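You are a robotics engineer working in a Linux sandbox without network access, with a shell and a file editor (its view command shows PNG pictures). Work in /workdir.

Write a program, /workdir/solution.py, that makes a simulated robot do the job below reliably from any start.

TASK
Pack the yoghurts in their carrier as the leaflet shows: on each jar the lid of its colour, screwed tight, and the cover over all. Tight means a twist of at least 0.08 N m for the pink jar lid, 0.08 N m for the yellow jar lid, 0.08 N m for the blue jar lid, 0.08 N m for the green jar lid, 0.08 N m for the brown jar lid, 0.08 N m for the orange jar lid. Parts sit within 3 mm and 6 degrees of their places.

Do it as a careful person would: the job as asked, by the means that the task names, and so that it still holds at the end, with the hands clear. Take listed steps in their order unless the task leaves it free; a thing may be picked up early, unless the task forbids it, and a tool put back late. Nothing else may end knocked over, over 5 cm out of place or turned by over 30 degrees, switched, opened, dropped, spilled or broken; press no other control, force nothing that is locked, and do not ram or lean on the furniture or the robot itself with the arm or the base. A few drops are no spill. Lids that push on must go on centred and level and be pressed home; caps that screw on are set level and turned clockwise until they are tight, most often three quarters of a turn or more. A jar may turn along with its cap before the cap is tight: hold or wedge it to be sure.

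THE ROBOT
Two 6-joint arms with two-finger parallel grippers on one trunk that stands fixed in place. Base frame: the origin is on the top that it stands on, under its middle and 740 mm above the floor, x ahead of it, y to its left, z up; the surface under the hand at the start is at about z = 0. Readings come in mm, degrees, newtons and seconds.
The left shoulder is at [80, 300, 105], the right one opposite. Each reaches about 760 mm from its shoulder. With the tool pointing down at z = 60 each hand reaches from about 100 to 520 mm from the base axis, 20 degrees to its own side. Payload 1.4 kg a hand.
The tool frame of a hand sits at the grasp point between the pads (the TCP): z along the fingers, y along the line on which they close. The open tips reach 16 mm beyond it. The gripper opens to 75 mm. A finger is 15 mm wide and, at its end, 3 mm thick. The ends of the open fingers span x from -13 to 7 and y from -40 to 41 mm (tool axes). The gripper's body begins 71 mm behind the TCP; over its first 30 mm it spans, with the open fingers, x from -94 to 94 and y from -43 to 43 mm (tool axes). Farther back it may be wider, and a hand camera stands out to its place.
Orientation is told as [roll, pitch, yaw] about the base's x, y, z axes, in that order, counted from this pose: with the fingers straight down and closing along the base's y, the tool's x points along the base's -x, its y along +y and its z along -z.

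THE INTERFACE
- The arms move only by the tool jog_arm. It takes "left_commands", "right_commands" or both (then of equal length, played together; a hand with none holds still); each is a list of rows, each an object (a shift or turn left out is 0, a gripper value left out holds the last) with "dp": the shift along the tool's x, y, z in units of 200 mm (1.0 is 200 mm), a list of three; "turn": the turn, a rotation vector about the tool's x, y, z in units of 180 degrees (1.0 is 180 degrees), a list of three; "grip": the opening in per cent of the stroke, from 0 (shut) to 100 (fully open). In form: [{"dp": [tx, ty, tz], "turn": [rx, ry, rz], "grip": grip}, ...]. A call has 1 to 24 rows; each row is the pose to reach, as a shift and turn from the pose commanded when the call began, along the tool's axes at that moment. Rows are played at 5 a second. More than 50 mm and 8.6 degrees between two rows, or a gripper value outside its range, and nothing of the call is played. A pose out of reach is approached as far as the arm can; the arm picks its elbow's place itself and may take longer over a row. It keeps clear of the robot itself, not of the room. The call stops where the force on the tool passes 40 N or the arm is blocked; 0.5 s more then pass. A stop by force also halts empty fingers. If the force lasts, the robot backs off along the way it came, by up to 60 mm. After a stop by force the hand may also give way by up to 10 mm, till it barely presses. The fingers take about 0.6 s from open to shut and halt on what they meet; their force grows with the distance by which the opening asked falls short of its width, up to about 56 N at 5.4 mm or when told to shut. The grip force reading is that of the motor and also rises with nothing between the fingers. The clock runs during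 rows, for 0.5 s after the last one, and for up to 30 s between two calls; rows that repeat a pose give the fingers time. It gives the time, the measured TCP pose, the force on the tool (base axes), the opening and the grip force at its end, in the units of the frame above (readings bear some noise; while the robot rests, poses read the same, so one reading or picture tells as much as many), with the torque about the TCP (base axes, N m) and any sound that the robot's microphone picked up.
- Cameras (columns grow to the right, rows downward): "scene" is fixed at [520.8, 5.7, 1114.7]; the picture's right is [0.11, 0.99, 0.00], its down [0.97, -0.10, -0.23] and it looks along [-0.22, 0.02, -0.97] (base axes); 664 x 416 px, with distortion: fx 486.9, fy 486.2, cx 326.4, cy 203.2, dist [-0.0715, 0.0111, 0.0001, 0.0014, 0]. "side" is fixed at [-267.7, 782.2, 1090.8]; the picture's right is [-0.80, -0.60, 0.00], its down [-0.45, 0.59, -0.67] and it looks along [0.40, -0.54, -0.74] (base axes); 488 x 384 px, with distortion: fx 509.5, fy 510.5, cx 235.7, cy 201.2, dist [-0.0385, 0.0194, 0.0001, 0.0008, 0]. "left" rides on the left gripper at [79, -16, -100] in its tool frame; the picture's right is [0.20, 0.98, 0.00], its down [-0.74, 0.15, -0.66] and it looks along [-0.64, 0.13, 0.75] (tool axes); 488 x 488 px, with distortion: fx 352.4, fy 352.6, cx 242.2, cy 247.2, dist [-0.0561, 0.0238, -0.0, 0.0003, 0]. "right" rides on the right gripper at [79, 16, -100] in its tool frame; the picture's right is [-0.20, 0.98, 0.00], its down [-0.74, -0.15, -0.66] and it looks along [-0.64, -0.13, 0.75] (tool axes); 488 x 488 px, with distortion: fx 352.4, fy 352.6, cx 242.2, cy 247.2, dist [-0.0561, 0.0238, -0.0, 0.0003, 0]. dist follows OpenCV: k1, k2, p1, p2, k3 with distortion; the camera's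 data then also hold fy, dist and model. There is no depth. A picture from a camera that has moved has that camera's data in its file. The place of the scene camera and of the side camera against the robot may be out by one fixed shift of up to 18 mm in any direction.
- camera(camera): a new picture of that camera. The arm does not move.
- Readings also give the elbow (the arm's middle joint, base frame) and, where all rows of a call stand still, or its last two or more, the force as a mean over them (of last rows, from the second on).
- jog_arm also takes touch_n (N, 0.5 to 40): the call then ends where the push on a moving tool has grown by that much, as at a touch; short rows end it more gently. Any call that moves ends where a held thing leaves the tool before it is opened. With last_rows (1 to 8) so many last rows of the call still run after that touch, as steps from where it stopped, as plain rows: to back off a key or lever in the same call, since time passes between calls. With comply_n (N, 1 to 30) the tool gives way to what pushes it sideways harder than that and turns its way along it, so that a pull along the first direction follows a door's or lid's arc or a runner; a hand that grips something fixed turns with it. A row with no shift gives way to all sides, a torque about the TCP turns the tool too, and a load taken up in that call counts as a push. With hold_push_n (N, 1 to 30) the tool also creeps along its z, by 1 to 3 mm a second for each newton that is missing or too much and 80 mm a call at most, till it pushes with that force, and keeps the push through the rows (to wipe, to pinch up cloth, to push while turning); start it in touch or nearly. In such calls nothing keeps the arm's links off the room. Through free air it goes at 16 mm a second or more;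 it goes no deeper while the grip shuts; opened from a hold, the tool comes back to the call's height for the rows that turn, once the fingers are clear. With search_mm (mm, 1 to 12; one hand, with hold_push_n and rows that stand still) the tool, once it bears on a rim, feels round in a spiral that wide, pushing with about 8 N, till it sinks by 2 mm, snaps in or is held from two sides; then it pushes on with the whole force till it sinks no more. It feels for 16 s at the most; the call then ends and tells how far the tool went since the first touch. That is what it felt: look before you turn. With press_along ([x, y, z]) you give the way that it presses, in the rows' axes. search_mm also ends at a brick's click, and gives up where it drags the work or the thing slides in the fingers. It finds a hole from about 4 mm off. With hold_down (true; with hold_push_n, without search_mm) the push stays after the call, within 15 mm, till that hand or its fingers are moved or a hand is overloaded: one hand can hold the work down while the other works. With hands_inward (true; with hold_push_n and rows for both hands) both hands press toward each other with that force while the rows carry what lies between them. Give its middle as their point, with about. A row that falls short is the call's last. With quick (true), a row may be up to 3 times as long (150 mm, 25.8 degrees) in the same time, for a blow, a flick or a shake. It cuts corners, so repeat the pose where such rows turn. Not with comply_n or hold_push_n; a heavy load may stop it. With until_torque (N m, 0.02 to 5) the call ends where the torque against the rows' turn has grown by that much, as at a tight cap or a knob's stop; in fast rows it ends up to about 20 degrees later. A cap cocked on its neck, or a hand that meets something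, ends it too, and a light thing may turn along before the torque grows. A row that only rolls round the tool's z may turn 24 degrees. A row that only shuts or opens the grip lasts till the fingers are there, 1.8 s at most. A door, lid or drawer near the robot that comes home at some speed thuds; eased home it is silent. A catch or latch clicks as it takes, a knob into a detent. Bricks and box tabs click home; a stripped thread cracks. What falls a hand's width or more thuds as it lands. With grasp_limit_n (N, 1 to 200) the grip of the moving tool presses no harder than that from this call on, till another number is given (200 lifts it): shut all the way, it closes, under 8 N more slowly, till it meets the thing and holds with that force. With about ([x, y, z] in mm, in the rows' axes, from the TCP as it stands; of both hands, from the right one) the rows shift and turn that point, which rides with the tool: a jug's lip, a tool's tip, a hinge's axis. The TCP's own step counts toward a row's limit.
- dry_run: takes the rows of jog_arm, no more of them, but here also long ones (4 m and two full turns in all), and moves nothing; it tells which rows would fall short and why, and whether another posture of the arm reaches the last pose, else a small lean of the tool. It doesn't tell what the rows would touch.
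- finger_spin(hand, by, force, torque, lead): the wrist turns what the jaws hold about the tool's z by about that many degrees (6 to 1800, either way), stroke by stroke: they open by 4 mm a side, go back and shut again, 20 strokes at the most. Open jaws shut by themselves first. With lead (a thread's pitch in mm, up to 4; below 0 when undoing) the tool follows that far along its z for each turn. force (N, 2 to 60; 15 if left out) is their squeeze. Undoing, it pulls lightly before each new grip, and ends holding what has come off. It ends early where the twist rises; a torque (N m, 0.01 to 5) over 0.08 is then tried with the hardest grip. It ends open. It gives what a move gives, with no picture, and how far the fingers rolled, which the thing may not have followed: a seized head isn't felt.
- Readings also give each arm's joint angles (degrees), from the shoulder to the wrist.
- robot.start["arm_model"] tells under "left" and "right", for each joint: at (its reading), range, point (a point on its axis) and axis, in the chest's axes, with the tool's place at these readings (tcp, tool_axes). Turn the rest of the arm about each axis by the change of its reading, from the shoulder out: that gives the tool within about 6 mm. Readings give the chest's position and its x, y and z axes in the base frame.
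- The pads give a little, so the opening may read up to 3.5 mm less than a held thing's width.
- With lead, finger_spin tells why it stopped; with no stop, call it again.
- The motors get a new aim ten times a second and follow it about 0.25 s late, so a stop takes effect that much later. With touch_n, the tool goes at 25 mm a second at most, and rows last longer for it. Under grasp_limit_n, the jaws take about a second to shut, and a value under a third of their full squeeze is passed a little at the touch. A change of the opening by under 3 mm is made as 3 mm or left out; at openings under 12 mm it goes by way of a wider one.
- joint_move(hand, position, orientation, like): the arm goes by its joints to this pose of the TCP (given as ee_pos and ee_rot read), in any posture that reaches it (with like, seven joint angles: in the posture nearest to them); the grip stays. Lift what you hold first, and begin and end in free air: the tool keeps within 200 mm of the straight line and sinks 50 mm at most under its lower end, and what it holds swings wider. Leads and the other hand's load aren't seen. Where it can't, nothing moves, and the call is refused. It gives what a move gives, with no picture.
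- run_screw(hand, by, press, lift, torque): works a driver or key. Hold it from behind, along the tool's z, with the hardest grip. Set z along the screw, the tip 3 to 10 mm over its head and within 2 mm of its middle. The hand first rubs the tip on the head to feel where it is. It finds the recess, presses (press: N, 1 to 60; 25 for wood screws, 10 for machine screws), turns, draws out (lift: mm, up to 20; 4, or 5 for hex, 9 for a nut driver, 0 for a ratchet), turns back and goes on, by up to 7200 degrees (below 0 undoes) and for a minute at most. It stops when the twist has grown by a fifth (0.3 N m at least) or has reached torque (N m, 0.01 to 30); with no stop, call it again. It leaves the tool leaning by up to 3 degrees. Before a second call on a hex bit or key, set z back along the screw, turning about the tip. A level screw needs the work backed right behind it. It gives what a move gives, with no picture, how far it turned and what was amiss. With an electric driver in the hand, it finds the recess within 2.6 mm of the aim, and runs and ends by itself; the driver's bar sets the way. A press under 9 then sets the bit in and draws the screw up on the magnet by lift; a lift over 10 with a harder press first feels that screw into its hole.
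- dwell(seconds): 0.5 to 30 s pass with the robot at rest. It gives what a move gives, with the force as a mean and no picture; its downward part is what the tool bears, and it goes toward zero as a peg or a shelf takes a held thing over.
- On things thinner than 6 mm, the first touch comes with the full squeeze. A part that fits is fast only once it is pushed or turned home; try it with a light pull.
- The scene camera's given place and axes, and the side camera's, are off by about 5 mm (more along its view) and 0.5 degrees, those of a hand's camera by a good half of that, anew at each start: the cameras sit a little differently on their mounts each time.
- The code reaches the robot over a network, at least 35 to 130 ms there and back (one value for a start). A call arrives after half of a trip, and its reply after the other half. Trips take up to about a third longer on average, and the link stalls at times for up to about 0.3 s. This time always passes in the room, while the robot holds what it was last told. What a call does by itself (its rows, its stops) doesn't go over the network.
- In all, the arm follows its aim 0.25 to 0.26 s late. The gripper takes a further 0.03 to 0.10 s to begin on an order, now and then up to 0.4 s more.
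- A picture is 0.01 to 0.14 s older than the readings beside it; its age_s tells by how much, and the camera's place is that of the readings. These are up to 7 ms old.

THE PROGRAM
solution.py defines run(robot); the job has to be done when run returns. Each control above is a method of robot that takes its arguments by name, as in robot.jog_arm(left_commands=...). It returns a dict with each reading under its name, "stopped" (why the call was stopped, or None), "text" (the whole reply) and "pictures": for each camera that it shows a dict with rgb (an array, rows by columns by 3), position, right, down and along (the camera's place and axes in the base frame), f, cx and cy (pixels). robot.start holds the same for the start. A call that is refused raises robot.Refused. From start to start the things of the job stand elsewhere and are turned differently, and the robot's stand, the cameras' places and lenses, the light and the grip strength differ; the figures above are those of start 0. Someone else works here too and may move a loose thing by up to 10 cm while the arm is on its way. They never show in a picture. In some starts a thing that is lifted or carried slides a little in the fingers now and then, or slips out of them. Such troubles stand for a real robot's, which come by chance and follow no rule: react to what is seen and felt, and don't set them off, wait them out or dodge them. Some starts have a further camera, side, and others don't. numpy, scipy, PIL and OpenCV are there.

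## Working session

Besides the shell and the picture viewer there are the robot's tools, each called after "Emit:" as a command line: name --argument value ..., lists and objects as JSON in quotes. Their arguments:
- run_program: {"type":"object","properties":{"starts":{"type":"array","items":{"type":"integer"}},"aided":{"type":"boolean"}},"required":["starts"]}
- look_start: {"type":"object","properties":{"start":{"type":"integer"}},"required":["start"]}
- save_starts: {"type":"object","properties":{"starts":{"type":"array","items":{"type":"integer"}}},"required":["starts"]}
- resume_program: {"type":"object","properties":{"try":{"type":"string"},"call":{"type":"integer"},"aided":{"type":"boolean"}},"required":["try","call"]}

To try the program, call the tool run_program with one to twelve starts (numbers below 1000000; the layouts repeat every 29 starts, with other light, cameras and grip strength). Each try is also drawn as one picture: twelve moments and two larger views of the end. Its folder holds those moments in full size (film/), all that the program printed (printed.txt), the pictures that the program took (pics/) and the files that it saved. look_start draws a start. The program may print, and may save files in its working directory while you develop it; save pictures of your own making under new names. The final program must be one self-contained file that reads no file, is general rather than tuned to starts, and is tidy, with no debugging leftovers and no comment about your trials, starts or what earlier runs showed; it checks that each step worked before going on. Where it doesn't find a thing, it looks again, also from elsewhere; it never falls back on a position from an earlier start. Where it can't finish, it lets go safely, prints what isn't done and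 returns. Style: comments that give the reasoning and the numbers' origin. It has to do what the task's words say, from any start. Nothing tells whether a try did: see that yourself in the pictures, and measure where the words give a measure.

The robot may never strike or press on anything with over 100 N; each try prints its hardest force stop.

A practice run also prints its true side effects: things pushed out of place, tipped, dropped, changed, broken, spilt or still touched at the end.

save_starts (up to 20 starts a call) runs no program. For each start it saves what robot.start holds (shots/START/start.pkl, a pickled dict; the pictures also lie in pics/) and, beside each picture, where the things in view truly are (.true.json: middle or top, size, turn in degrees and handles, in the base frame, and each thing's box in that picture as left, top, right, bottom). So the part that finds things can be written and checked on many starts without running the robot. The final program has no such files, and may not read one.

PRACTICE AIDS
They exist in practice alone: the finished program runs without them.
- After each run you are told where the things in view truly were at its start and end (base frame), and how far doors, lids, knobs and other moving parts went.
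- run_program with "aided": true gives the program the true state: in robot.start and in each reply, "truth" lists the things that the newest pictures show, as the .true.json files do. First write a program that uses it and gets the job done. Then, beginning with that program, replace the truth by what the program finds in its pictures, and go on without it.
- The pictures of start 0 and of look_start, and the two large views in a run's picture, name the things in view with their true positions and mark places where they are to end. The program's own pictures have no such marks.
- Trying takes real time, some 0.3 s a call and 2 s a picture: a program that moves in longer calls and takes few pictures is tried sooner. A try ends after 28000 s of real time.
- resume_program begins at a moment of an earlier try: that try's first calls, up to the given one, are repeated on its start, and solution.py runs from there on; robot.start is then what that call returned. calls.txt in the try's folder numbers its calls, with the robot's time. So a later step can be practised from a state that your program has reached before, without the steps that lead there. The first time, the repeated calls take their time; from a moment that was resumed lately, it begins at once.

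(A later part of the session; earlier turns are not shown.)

Emit:
run_program --starts '[42,47,49,50,51,52,53,55,46,65]' --aided true

```text
start 42: the program ran to its end; ended at 1477 s after 880 calls; force stops 0; side effects: none; picture: runs/022_start42/film.png
truly, at the start (base frame, mm): yoghurt carrier middle [362.0, 26.0, 30.0], turned -90.0 degrees; pink yoghurt jar middle [136.0, 51.0, 25.0], turned -2.0 degrees; yellow yoghurt jar middle [525.0, -228.0, 50.0], turned -80.0 degrees; blue yoghurt jar middle [238.0, 423.0, 50.0], turned 47.0 degrees; green yoghurt jar middle [484.0, -357.0, 50.0], turned 20.0 degrees; brown yoghurt jar middle [135.0, 165.0, 25.0], turned 72.0 degrees; orange yoghurt jar middle [446.0, -233.0, 50.0], turned 158.0 degrees; carrier cover middle [454.0, 352.0, 56.0], turned -19.0 degrees; pink jar lid middle [516.0, -68.0, 20.0], turned 102.0 degrees; yellow jar lid middle [209.0, -383.0, 15.0], turned 171.0 degrees; blue jar lid middle [247.0, -183.0, 20.0], turned 89.0 degrees; green jar lid middle [399.0, -323.0, 20.0], turned 82.0 degrees; brown jar lid middle [387.0, -157.0, 20.0], turned -101.0 degrees; orange jar lid middle [164.0, -156.0, 8.0], turned -83.0 degrees; jar board middle [372.0, 26.0, 6.0], turned -90.0 degrees; yoghurt leaflet middle [709.0, 245.0, 133.0], turned -90.0 degrees
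truly, at the end (base frame, mm): yoghurt carrier middle [362.0, 26.0, 30.0], turned -90.0 degrees; pink yoghurt jar middle [403.0, 102.0, 56.0], turned -90.0 degrees; yellow yoghurt jar middle [402.0, 27.0, 56.0], turned 0.0 degrees; blue yoghurt jar middle [403.0, -49.0, 56.0], turned 90.0 degrees; green yoghurt jar middle [322.0, 102.0, 56.0], turned 90.0 degrees; brown yoghurt jar middle [323.0, 27.0, 56.0], turned -90.0 degrees; orange yoghurt jar middle [323.0, -49.0, 56.0], turned -180.0 degrees; carrier cover middle [361.0, 25.0, 82.0], turned -90.0 degrees; pink jar lid middle [403.0, 102.0, 88.0], turned 111.0 degrees; yellow jar lid middle [402.0, 27.0, 88.0], turned -78.0 degrees; blue jar lid middle [403.0, -49.0, 88.0], turned -6.0 degrees; green jar lid middle [322.0, 102.0, 88.0], turned 99.0 degrees; brown jar lid middle [323.0, 27.0, 88.0], turned -95.0 degrees; orange jar lid middle [323.0, -49.0, 88.0], turned 129.0 degrees; jar board middle [372.0, 26.0, 6.0], turned -90.0 degrees

start 47: the program ran to its end; ended at 1285 s after 697 calls; force stops 0; side effects: none; picture: runs/022_start47/film.png
truly, at the start (base frame, mm): yoghurt carrier middle [362.0, 26.0, 30.0], turned -90.0 degrees; pink yoghurt jar middle [235.0, 356.0, 50.0], turned -27.0 degrees; yellow yoghurt jar middle [592.0, -193.0, 42.0], turned -91.0 degrees; blue yoghurt jar middle [176.0, 132.0, 44.0], turned 137.0 degrees; green yoghurt jar middle [588.0, -107.0, 42.0], turned -20.0 degrees; orange yoghurt jar middle [541.0, -5.0, 50.0], turned 50.0 degrees; carrier cover middle [453.0, 347.0, 56.0], turned 167.0 degrees; pink jar lid middle [436.0, -136.0, 20.0], turned 103.0 degrees; yellow jar lid middle [184.0, -243.0, 15.0], turned 84.0 degrees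; blue jar lid middle [208.0, -92.0, 20.0], turned -109.0 degrees; green jar lid middle [447.0, -249.0, 20.0], turned 42.0 degrees; brown jar lid middle [417.0, -372.0, 20.0], turned 149.0 degrees; orange jar lid middle [231.0, -168.0, 20.0], turned 93.0 degrees; jar board middle [372.0, 26.0, 6.0], turned -90.0 degrees; yoghurt leaflet middle [701.0, 244.0, 133.0], turned -90.0 degrees; carton leaflet middle [702.0, -192.0, 133.0], turned -90.0 degrees
truly, at the end (base frame, mm): yoghurt carrier middle [362.0, 26.0, 30.0], turned -90.0 degrees; pink yoghurt jar middle [401.0, 103.0, 56.0], turned -90.0 degrees; yellow yoghurt jar middle [403.0, 25.0, 56.0], turned 0.0 degrees; blue yoghurt jar middle [403.0, -49.0, 56.0], turned 0.0 degrees; green yoghurt jar middle [322.0, 102.0, 56.0], turned 0.0 degrees; brown yoghurt jar middle [323.0, 27.0, 56.0], turned -180.0 degrees; orange yoghurt jar middle [323.0, -50.0, 56.0], turned 90.0 degrees; carrier cover middle [361.0, 27.0, 82.0], turned 90.0 degrees; pink jar lid middle [401.0, 103.0, 88.0], turned 36.0 degrees; yellow jar lid middle [403.0, 25.0, 88.0], turned 159.0 degrees; blue jar lid middle [403.0, -49.0, 88.0], turned -101.0 degrees; green jar lid middle [322.0, 102.0, 88.0], turned -9.0 degrees; brown jar lid middle [323.0, 27.0, 88.0], turned 138.0 degrees; orange jar lid middle [323.0, -50.0, 88.0], turned 155.0 degrees; jar board middle [372.0, 26.0, 6.0], turned -90.0 degrees

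start 49: the program ran to its end; ended at 1330 s after 685 calls; force stops 0; side effects: none; picture: runs/022_start49/film.png
truly, at the start (base frame, mm): yoghurt carrier middle [362.0, 26.0, 30.0], turned -90.0 degrees; pink yoghurt jar middle [258.0, 392.0, 50.0], turned -156.0 degrees; yellow yoghurt jar middle [464.0, -187.0, 50.0], turned -108.0 degrees; blue yoghurt jar middle [161.0, -2.0, 38.0], turned -36.0 degrees; green yoghurt jar middle [588.0, -267.0, 41.0], turned -111.0 degrees; brown yoghurt jar middle [204.0, 125.0, 50.0], turned 52.0 degrees; orange yoghurt jar middle [584.0, -64.0, 38.0], turned 78.0 degrees; carrier cover middle [442.0, 298.0, 56.0], turned -90.0 degrees; pink jar lid middle [394.0, -228.0, 20.0], turned 1.0 degrees; yellow jar lid middle [292.0, -271.0, 20.0], turned 62.0 degrees; blue jar lid middle [260.0, -175.0, 20.0], turned 25.0 degrees; green jar lid middle [538.0, -175.0, 20.0], turned -171.0 degrees; brown jar lid middle [426.0, -382.0, 17.0], turned -32.0 degrees; orange jar lid middle [213.0, -88.0, 20.0], turned -63.0 degrees; jar board middle [372.0, 26.0, 6.0], turned -90.0 degrees; carton leaflet middle [703.0, -192.0, 133.0], turned -90.0 degrees
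truly, at the end (base frame, mm): yoghurt carrier middle [362.0, 26.0, 30.0], turned -90.0 degrees; pink yoghurt jar middle [401.0, 103.0, 56.0], turned 90.0 degrees; yellow yoghurt jar middle [403.0, 27.0, 56.0], turned -90.0 degrees; blue yoghurt jar middle [402.0, -49.0, 56.0], turned -90.0 degrees; green yoghurt jar middle [323.0, 103.0, 56.0], turned -180.0 degrees; brown yoghurt jar middle [323.0, 26.0, 56.0], turned 89.0 degrees; orange yoghurt jar middle [323.0, -49.0, 56.0], turned 180.0 degrees; carrier cover middle [361.0, 26.0, 82.0], turned -90.0 degrees; pink jar lid middle [401.0, 103.0, 88.0], turned 46.0 degrees; yellow jar lid middle [403.0, 27.0, 88.0], turned 17.0 degrees; blue jar lid middle [402.0, -49.0, 88.0], turned -83.0 degrees; green jar lid middle [323.0, 103.0, 88.0], turned -156.0 degrees; brown jar lid middle [323.0, 26.0, 88.0], turned -12.0 degrees; orange jar lid middle [323.0, -49.0, 88.0], turned -24.0 degrees; jar board middle [372.0, 26.0, 6.0], turned -90.0 degrees

start 50: the program ran to its end; ended at 1130 s after 607 calls; force stops 0; side effects: none; picture: runs/022_start50/film.png
truly, at the start (base frame, mm): yoghurt carrier middle [368.0, 54.0, 30.0], turned -90.0 degrees; pink yoghurt jar middle [216.0, 392.0, 50.0], turned 46.0 degrees; yellow yoghurt jar middle [460.0, -250.0, 50.0], turned 114.0 degrees; blue yoghurt jar middle [276.0, 245.0, 50.0], turned 170.0 degrees; green yoghurt jar middle [363.0, -207.0, 50.0], turned 121.0 degrees; brown yoghurt jar middle [172.0, 28.0, 41.0], turned 115.0 degrees; orange yoghurt jar middle [523.0, -21.0, 50.0], turned -59.0 degrees; carrier cover middle [448.0, 326.0, 56.0], turned -90.0 degrees; pink jar lid middle [455.0, -115.0, 20.0], turned 42.0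 degrees; yellow jar lid middle [214.0, -336.0, 17.0], turned 53.0 degrees; blue jar lid middle [241.0, -46.0, 20.0], turned 98.0 degrees; green jar lid middle [557.0, -251.0, 17.0], turned -9.0 degrees; brown jar lid middle [363.0, -316.0, 20.0], turned 54.0 degrees; orange jar lid middle [165.0, -249.0, 8.0], turned -93.0 degrees; jar board middle [378.0, 54.0, 6.0], turned -90.0 degrees; yoghurt leaflet middle [687.0, 254.0, 133.0], turned -92.0 degrees
truly, at the end (base frame, mm): yoghurt carrier middle [368.0, 54.0, 30.0], turned -90.0 degrees; pink yoghurt jar middle [407.0, 131.0, 56.0], turned 90.0 degrees; yellow yoghurt jar middle [407.0, 55.0, 56.0], turned -180.0 degrees; blue yoghurt jar middle [409.0, -21.0, 56.0], turned -180.0 degrees; green yoghurt jar middle [328.0, 131.0, 56.0], turned -180.0 degrees; brown yoghurt jar middle [328.0, 55.0, 56.0], turned -180.0 degrees; orange yoghurt jar middle [329.0, -22.0, 56.0], turned 0.0 degrees; carrier cover middle [367.0, 55.0, 82.0], turned -90.0 degrees; pink jar lid middle [407.0, 131.0, 88.0], turned -15.0 degrees; yellow jar lid middle [407.0, 55.0, 88.0], turned 173.0 degrees; blue jar lid middle [409.0, -21.0, 88.0], turned -12.0 degrees; green jar lid middle [328.0, 131.0, 88.0], turned 5.0 degrees; brown jar lid middle [328.0, 55.0, 88.0], turned 62.0 degrees; orange jar lid middle [329.0, -22.0, 88.0], turned -84.0 degrees; jar board middle [378.0, 54.0, 6.0], turned -90.0 degrees

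start 51: the program ran to its end; ended at 1699 s after 910 calls; force stops 1, the hardest at 40 N; side effects: none; picture: runs/022_start51/film.png
truly, at the start (base frame, mm): yoghurt carrier middle [362.0, -24.0, 30.0], turned -90.0 degrees; pink yoghurt jar middle [179.0, 328.0, 44.0], turned 49.0 degrees; yellow yoghurt jar middle [499.0, -257.0, 50.0], turned 43.0 degrees; blue yoghurt jar middle [157.0, 175.0, 38.0], turned 129.0 degrees; green yoghurt jar middle [445.0, -408.0, 50.0], turned -2.0 degrees; brown yoghurt jar middle [283.0, 316.0, 50.0], turned -89.0 degrees; orange yoghurt jar middle [582.0, -66.0, 32.0], turned 140.0 degrees; carrier cover middle [450.0, 350.0, 54.0], turned -178.0 degrees; pink jar lid middle [559.0, -335.0, 15.0], turned 1.0 degrees; yellow jar lid middle [270.0, -436.0, 16.0], turned -1.0 degrees; blue jar lid middle [192.0, -318.0, 16.0], turned 71.0 degrees; green jar lid middle [401.0, -231.0, 20.0], turned 75.0 degrees; brown jar lid middle [355.0, -430.0, 18.0], turned -81.0 degrees; orange jar lid middle [219.0, 35.0, 20.0], turned 63.0 degrees; jar board middle [372.0, -24.0, 6.0], turned -90.0 degrees; carton leaflet middle [703.0, -243.0, 133.0], turned -90.0 degrees
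truly, at the end (base frame, mm): yoghurt carrier middle [362.0, -24.0, 30.0], turned -90.0 degrees; pink yoghurt jar middle [401.0, 52.0, 56.0], turned -180.0 degrees; yellow yoghurt jar middle [401.0, -24.0, 56.0], turned 90.0 degrees; blue yoghurt jar middle [403.0, -99.0, 56.0], turned 90.0 degrees; green yoghurt jar middle [321.0, 53.0, 56.0], turned 90.0 degrees; brown yoghurt jar middle [321.0, -23.0, 56.0], turned -90.0 degrees; orange yoghurt jar middle [322.0, -99.0, 56.0], turned -90.0 degrees; carrier cover middle [362.0, -25.0, 82.0], turned 90.0 degrees; pink jar lid middle [401.0, 52.0, 88.0], turned 6.0 degrees; yellow jar lid middle [401.0, -24.0, 88.0], turned 94.0 degrees; blue jar lid middle [403.0, -99.0, 88.0], turned -128.0 degrees; green jar lid middle [321.0, 53.0, 88.0], turned 115.0 degrees; brown jar lid middle [321.0, -23.0, 88.0], turned -34.0 degrees; orange jar lid middle [322.0, -99.0, 88.0], turned 79.0 degrees; jar board middle [372.0, -24.0, 6.0], turned -90.0 degrees

start 52: the program ran to its end; ended at 1215 s after 611 calls; force stops 0; side effects: none; picture: runs/022_start52/film.png
truly, at the start (base frame, mm): yoghurt carrier middle [311.0, 36.0, 30.0], turned 0.0 degrees; pink yoghurt jar middle [188.0, 352.0, 50.0], turned -33.0 degrees; yellow yoghurt jar middle [322.0, -453.0, 43.0], turned 82.0 degrees; blue yoghurt jar middle [107.0, 151.0, 38.0], turned -162.0 degrees; green yoghurt jar middle [517.0, -305.0, 44.0], turned 57.0 degrees; brown yoghurt jar middle [246.0, 211.0, 50.0], turned -2.0 degrees; orange yoghurt jar middle [539.0, 7.0, 41.0], turned -8.0 degrees; carrier cover middle [392.0, 248.0, 56.0], turned -90.0 degrees; pink jar lid middle [334.0, -291.0, 20.0], turned -176.0 degrees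; yellow jar lid middle [164.0, -114.0, 20.0], turned -168.0 degrees; blue jar lid middle [135.0, -38.0, 15.0], turned -12.0 degrees; green jar lid middle [403.0, -271.0, 20.0], turned 179.0 degrees; brown jar lid middle [498.0, -113.0, 18.0], turned 18.0 degrees; orange jar lid middle [108.0, 65.0, 8.0], turned -49.0 degrees; carton leaflet middle [651.0, -242.0, 133.0], turned -90.0 degrees; yoghurt leaflet middle [651.0, 194.0, 133.0], turned -90.0 degrees
truly, at the end (base frame, mm): yoghurt carrier middle [311.0, 36.0, 30.0], turned 0.0 degrees; pink yoghurt jar middle [234.0, 76.0, 56.0], turned -179.0 degrees; yellow yoghurt jar middle [312.0, 77.0, 56.0], turned -180.0 degrees; blue yoghurt jar middle [387.0, 77.0, 56.0], turned -90.0 degrees; green yoghurt jar middle [235.0, -6.0, 56.0], turned 180.0 degrees; brown yoghurt jar middle [311.0, -4.0, 56.0], turned 90.0 degrees; orange yoghurt jar middle [388.0, -3.0, 56.0], turned 90.0 degrees; carrier cover middle [310.0, 35.0, 82.0], turned -180.0 degrees; pink jar lid middle [234.0, 76.0, 88.0], turned 163.0 degrees; yellow jar lid middle [312.0, 77.0, 88.0], turned -156.0 degrees; blue jar lid middle [387.0, 77.0, 88.0], turned -161.0 degrees; green jar lid middle [235.0, -6.0, 88.0], turned -117.0 degrees; brown jar lid middle [311.0, -4.0, 88.0], turned 50.0 degrees; orange jar lid middle [388.0, -3.0, 88.0], turned -174.0 degrees; jar board middle [322.0, -24.0, 6.0], turned -90.0 degrees

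start 53: the program ran to its end; ended at 1209 s after 670 calls; force stops 0; side effects: none; picture: runs/022_start53/film.png
truly, at the start (base frame, mm): yoghurt carrier middle [362.0, -24.0, 30.0], turned -90.0 degrees; pink yoghurt jar middle [168.0, 270.0, 43.0], turned -31.0 degrees; yellow yoghurt jar middle [455.0, -210.0, 50.0], turned -81.0 degrees; blue yoghurt jar middle [230.0, 63.0, 50.0], turned -89.0 degrees; green yoghurt jar middle [434.0, -369.0, 50.0], turned 119.0 degrees; brown yoghurt jar middle [158.0, -32.0, 38.0], turned 179.0 degrees; orange yoghurt jar middle [587.0, -311.0, 41.0], turned 70.0 degrees; carrier cover middle [403.0, 249.0, 56.0], turned -92.0 degrees; pink jar lid middle [473.0, -295.0, 20.0], turned 2.0 degrees; yellow jar lid middle [280.0, -437.0, 16.0], turned 162.0 degrees; blue jar lid middle [196.0, -109.0, 18.0], turned -97.0 degrees; brown jar lid middle [365.0, -280.0, 20.0], turned -12.0 degrees; orange jar lid middle [277.0, -326.0, 20.0], turned -17.0 degrees; jar board middle [372.0, -24.0, 6.0], turned -90.0 degrees; carton leaflet middle [701.0, -242.0, 133.0], turned -90.0 degrees; yoghurt leaflet middle [701.0, 194.0, 133.0], turned -90.0 degrees
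truly, at the end (base frame, mm): yoghurt carrier middle [362.0, -24.0, 30.0], turned -90.0 degrees; pink yoghurt jar middle [401.0, 51.0, 56.0], turned 90.0 degrees; yellow yoghurt jar middle [402.0, -23.0, 56.0], turned -90.0 degrees; blue yoghurt jar middle [403.0, -100.0, 56.0], turned -90.0 degrees; green yoghurt jar middle [322.0, 52.0, 56.0], turned -179.0 degrees; brown yoghurt jar middle [323.0, -24.0, 56.0], turned 0.0 degrees; orange yoghurt jar middle [323.0, -101.0, 56.0], turned 180.0 degrees; carrier cover middle [362.0, -23.0, 82.0], turned -90.0 degrees; pink jar lid middle [401.0, 51.0, 88.0], turned 88.0 degrees; yellow jar lid middle [402.0, -23.0, 88.0], turned -79.0 degrees; blue jar lid middle [403.0, -100.0, 88.0], turned -164.0 degrees; green jar lid middle [322.0, 52.0, 88.0], turned -14.0 degrees; brown jar lid middle [323.0, -24.0, 88.0], turned -115.0 degrees; orange jar lid middle [323.0, -101.0, 88.0], turned 13.0 degrees; jar board middle [372.0, -24.0, 6.0], turned -90.0 degrees

start 55: the program ran to its end; ended at 1286 s after 686 calls; force stops 0; side effects: none; picture: runs/022_start55/film.png
truly, at the start (base frame, mm): yoghurt carrier middle [362.0, 26.0, 30.0], turned -90.0 degrees; pink yoghurt jar middle [287.0, 304.0, 50.0], turned 176.0 degrees; yellow yoghurt jar middle [477.0, -331.0, 50.0], turned -62.0 degrees; blue yoghurt jar middle [165.0, 108.0, 38.0], turned 153.0 degrees; green yoghurt jar middle [591.0, -362.0, 41.0], turned 2.0 degrees; brown yoghurt jar middle [179.0, 212.0, 44.0], turned -126.0 degrees; orange yoghurt jar middle [533.0, 84.0, 50.0], turned -56.0 degrees; carrier cover middle [442.0, 298.0, 56.0], turned -90.0 degrees; pink jar lid middle [517.0, -11.0, 20.0], turned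 96.0 degrees; yellow jar lid middle [173.0, -237.0, 8.0], turned 23.0 degrees; blue jar lid middle [272.0, -214.0, 20.0], turned -90.0 degrees; green jar lid middle [333.0, -356.0, 20.0], turned 153.0 degrees; brown jar lid middle [473.0, -151.0, 20.0], turned 30.0 degrees; orange jar lid middle [241.0, -323.0, 20.0], turned -112.0 degrees; jar board middle [372.0, 26.0, 6.0], turned -90.0 degrees; yoghurt leaflet middle [711.0, 249.0, 133.0], turned -89.0 degrees
truly, at the end (base frame, mm): yoghurt carrier middle [362.0, 26.0, 30.0], turned -90.0 degrees; pink yoghurt jar middle [403.0, 103.0, 56.0], turned 90.0 degrees; yellow yoghurt jar middle [401.0, 27.0, 56.0], turned 90.0 degrees; blue yoghurt jar middle [402.0, -49.0, 56.0], turned 180.0 degrees; green yoghurt jar middle [322.0, 103.0, 56.0], turned 0.0 degrees; brown yoghurt jar middle [322.0, 27.0, 56.0], turned 0.0 degrees; orange yoghurt jar middle [322.0, -50.0, 56.0], turned -90.0 degrees; carrier cover middle [361.0, 27.0, 82.0], turned -90.0 degrees; pink jar lid middle [403.0, 103.0, 88.0], turned 89.0 degrees; yellow jar lid middle [401.0, 27.0, 88.0], turned -101.0 degrees; blue jar lid middle [402.0, -49.0, 88.0], turned -105.0 degrees; green jar lid middle [322.0, 103.0, 88.0], turned 71.0 degrees; brown jar lid middle [322.0, 27.0, 88.0], turned -12.0 degrees; orange jar lid middle [322.0, -50.0, 88.0], turned -142.0 degrees; jar board middle [372.0, 26.0, 6.0], turned -90.0 degrees

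start 46: the program ran to its end; ended at 1329 s after 652 calls; force stops 0; side effects: none; picture: runs/022_start46/film.png
truly, at the start (base frame, mm): yoghurt carrier middle [468.0, 102.0, 29.0], turned -1.0 degrees; pink yoghurt jar middle [169.0, 190.0, 43.0], turned 29.0 degrees; yellow yoghurt jar middle [502.0, -68.0, 50.0], turned -164.0 degrees; blue yoghurt jar middle [204.0, 411.0, 50.0], turned -76.0 degrees; green yoghurt jar middle [359.0, -261.0, 50.0], turned -102.0 degrees; brown yoghurt jar middle [272.0, 193.0, 50.0], turned -161.0 degrees; orange yoghurt jar middle [481.0, -404.0, 43.0], turned 16.0 degrees; carrier cover middle [437.0, 345.0, 56.0], turned -176.0 degrees; pink jar lid middle [350.0, -64.0, 20.0], turned 132.0 degrees; yellow jar lid middle [192.0, -156.0, 17.0], turned -166.0 degrees; blue jar lid middle [268.0, -20.0, 20.0], turned 85.0 degrees; green jar lid middle [404.0, -333.0, 20.0], turned 96.0 degrees; brown jar lid middle [510.0, -244.0, 20.0], turned -121.0 degrees; orange jar lid middle [192.0, -11.0, 16.0], turned -16.0 degrees; jar board middle [372.0, 26.0, 6.0], turned -90.0 degrees; yoghurt leaflet middle [701.0, 244.0, 133.0], turned -90.0 degrees
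truly, at the end (base frame, mm): yoghurt carrier middle [468.0, 101.0, 29.0], turned 0.0 degrees; pink yoghurt jar middle [394.0, 143.0, 55.0], turned -1.0 degrees; yellow yoghurt jar middle [470.0, 142.0, 54.0], turned -90.0 degrees; blue yoghurt jar middle [546.0, 141.0, 53.0], turned 180.0 degrees; green yoghurt jar middle [393.0, 63.0, 55.0], turned 0.0 degrees; brown yoghurt jar middle [469.0, 62.0, 54.0], turned -91.0 degrees; orange yoghurt jar middle [545.0, 62.0, 53.0], turned -90.0 degrees; carrier cover middle [469.0, 101.0, 81.0], turned -180.0 degrees; pink jar lid middle [394.0, 143.0, 88.0], turned 42.0 degrees; yellow jar lid middle [470.0, 142.0, 87.0], turned -144.0 degrees; blue jar lid middle [546.0, 141.0, 86.0], turned 120.0 degrees; green jar lid middle [394.0, 63.0, 88.0], turned -169.0 degrees; brown jar lid middle [470.0, 62.0, 87.0], turned -59.0 degrees; orange jar lid middle [546.0, 62.0, 86.0], turned 48.0 degrees; jar board middle [372.0, 26.0, 6.0], turned -90.0 degrees

start 65: the program ran to its end; ended at 1298 s after 651 calls; force stops 0; side effects: none; picture: runs/022_start65/film.png
truly, at the start (base frame, mm): yoghurt carrier middle [326.0, 50.0, 30.0], turned -94.0 degrees; pink yoghurt jar middle [207.0, 384.0, 50.0], turned 71.0 degrees; yellow yoghurt jar middle [571.0, -110.0, 25.0], turned 93.0 degrees; blue yoghurt jar middle [148.0, 64.0, 38.0], turned 101.0 degrees; green yoghurt jar middle [406.0, -298.0, 50.0], turned -49.0 degrees; brown yoghurt jar middle [184.0, 148.0, 50.0], turned -167.0 degrees; orange yoghurt jar middle [453.0, -190.0, 50.0], turned 71.0 degrees; carrier cover middle [413.0, 361.0, 56.0], turned 150.0 degrees; pink jar lid middle [505.0, -16.0, 20.0], turned 151.0 degrees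; yellow jar lid middle [204.0, -325.0, 20.0], turned -72.0 degrees; blue jar lid middle [150.0, -51.0, 8.0], turned 11.0 degrees; green jar lid middle [532.0, -269.0, 15.0], turned 175.0 degrees; brown jar lid middle [326.0, -262.0, 20.0], turned -90.0 degrees; orange jar lid middle [257.0, -214.0, 20.0], turned -30.0 degrees; jar board middle [347.0, 48.0, 6.0], turned -91.0 degrees; yoghurt leaflet middle [689.0, 248.0, 133.0], turned -91.0 degrees
truly, at the end (base frame, mm): yoghurt carrier middle [326.0, 50.0, 30.0], turned -94.0 degrees; pink yoghurt jar middle [370.0, 124.0, 56.0], turned 87.0 degrees; yellow yoghurt jar middle [367.0, 46.0, 56.0], turned 176.0 degrees; blue yoghurt jar middle [361.0, -28.0, 56.0], turned 87.0 degrees; green yoghurt jar middle [291.0, 129.0, 56.0], turned 86.0 degrees; brown yoghurt jar middle [286.0, 53.0, 56.0], turned 176.0 degrees; orange yoghurt jar middle [281.0, -24.0, 56.0], turned -4.0 degrees; carrier cover middle [327.0, 50.0, 82.0], turned 86.0 degrees; pink jar lid middle [370.0, 124.0, 88.0], turned 45.0 degrees; yellow jar lid middle [367.0, 46.0, 88.0], turned -75.0 degrees; blue jar lid middle [361.0, -28.0, 88.0], turned 5.0 degrees; green jar lid middle [291.0, 129.0, 88.0], turned -140.0 degrees; brown jar lid middle [286.0, 53.0, 88.0], turned -136.0 degrees; orange jar lid middle [281.0, -24.0, 88.0], turned 32.0 degrees; jar board middle [347.0, 48.0, 6.0], turned -91.0 degrees
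```

```bash
cd /workdir && ls runs | tail -25 && for s in 51 42; do echo == $s; grep -v "locate ->\|take \|look_at_work\|sink\|stroke\|pack \|set_down\|^   " runs/022_start$s/log.txt | cut -c1-220 | head -80; done
```

```text
019_start23
019_start27
019_start28
019_start3
019_start5
020_start11
021_start16
021_start29
021_start30
021_start35
021_start36
021_start37
021_start38
021_start39
021_start41
022_start42
022_start46
022_start47
022_start49
022_start50
022_start51
022_start52
022_start53
022_start55
022_start65
== 51
[73] find ['cover', 'pink jar', 'yellow jar']
[141] survey -> 
[183] the pink jar is not where it was
[195] the pink jar is not where it was
[218] track_held -> not seen
[221] track_held -> not seen
[371] a pose is out of the right arm's reach
[376] find ['orange jar']
[391] the orange jar is not where it was
[413] track_held -> not seen
[415] track_held -> not seen
[487] the right hand met something on its way
[492] find ['pink lid']
[498] the pink lid is not where it was
[502] find ['pink lid']
[617] the yellow lid is not held squarely
[654] !! the right forearm leant on something, up to 101 N
[654] !! stopped stopped in row 11 (right hand): the arm was blocked (forearm on something outside); the commanded pose is now the measured one
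[654] the right arm was stopped: stopped in row 11 (right hand): the arm was blocked (forearm on something outside); the commanded pose is now the measured one
[655] !! the right forearm leant on something, up to 42 N
[658] track_held -> not seen
[765] the brown lid is not where it was
[773] !! stopped stopped in row 16 (right hand): the force on the tool passed its limit at 40 N (the readings are from after the stop); the commanded pose is now the measured one
[773] the right arm was stopped: stopped in row 16 (right hand): the force on the tool passed its limit at 40 N (the readings are from after the stop); the commanded pose is now the measured one
[818] the brown lid is not in the hand
[904] feel_round -> at [ 0.5 -0.8  1.9] tilt 0.7 yaw -0.4 F [0.5, 0.9, -1.1]
[911] All is packed.
[911] END real 2190 cpu 202
== 42
[68] find ['cover', 'pink jar', 'yellow jar']
[68] survey -> 
[106] the pink jar is not where it was
[119] the pink jar is not where it was
[156] the pink jar is not where it was
[171] the pink jar is not where it was
[210] the pink jar is not where it was
[223] the pink jar is not where it was
[260] the pink jar is not where it was
[298] the pink jar is not where it was
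[446] make_room brown jar
[519] the pink jar is not where it was
[534] the pink jar is not where it was
[558] track_held -> not seen
[561] track_held -> not seen
[566] track_held -> not seen
[572] the pink jar is not seen in its pocket
[881] All is packed.
[881] END real 2058 cpu 203
```

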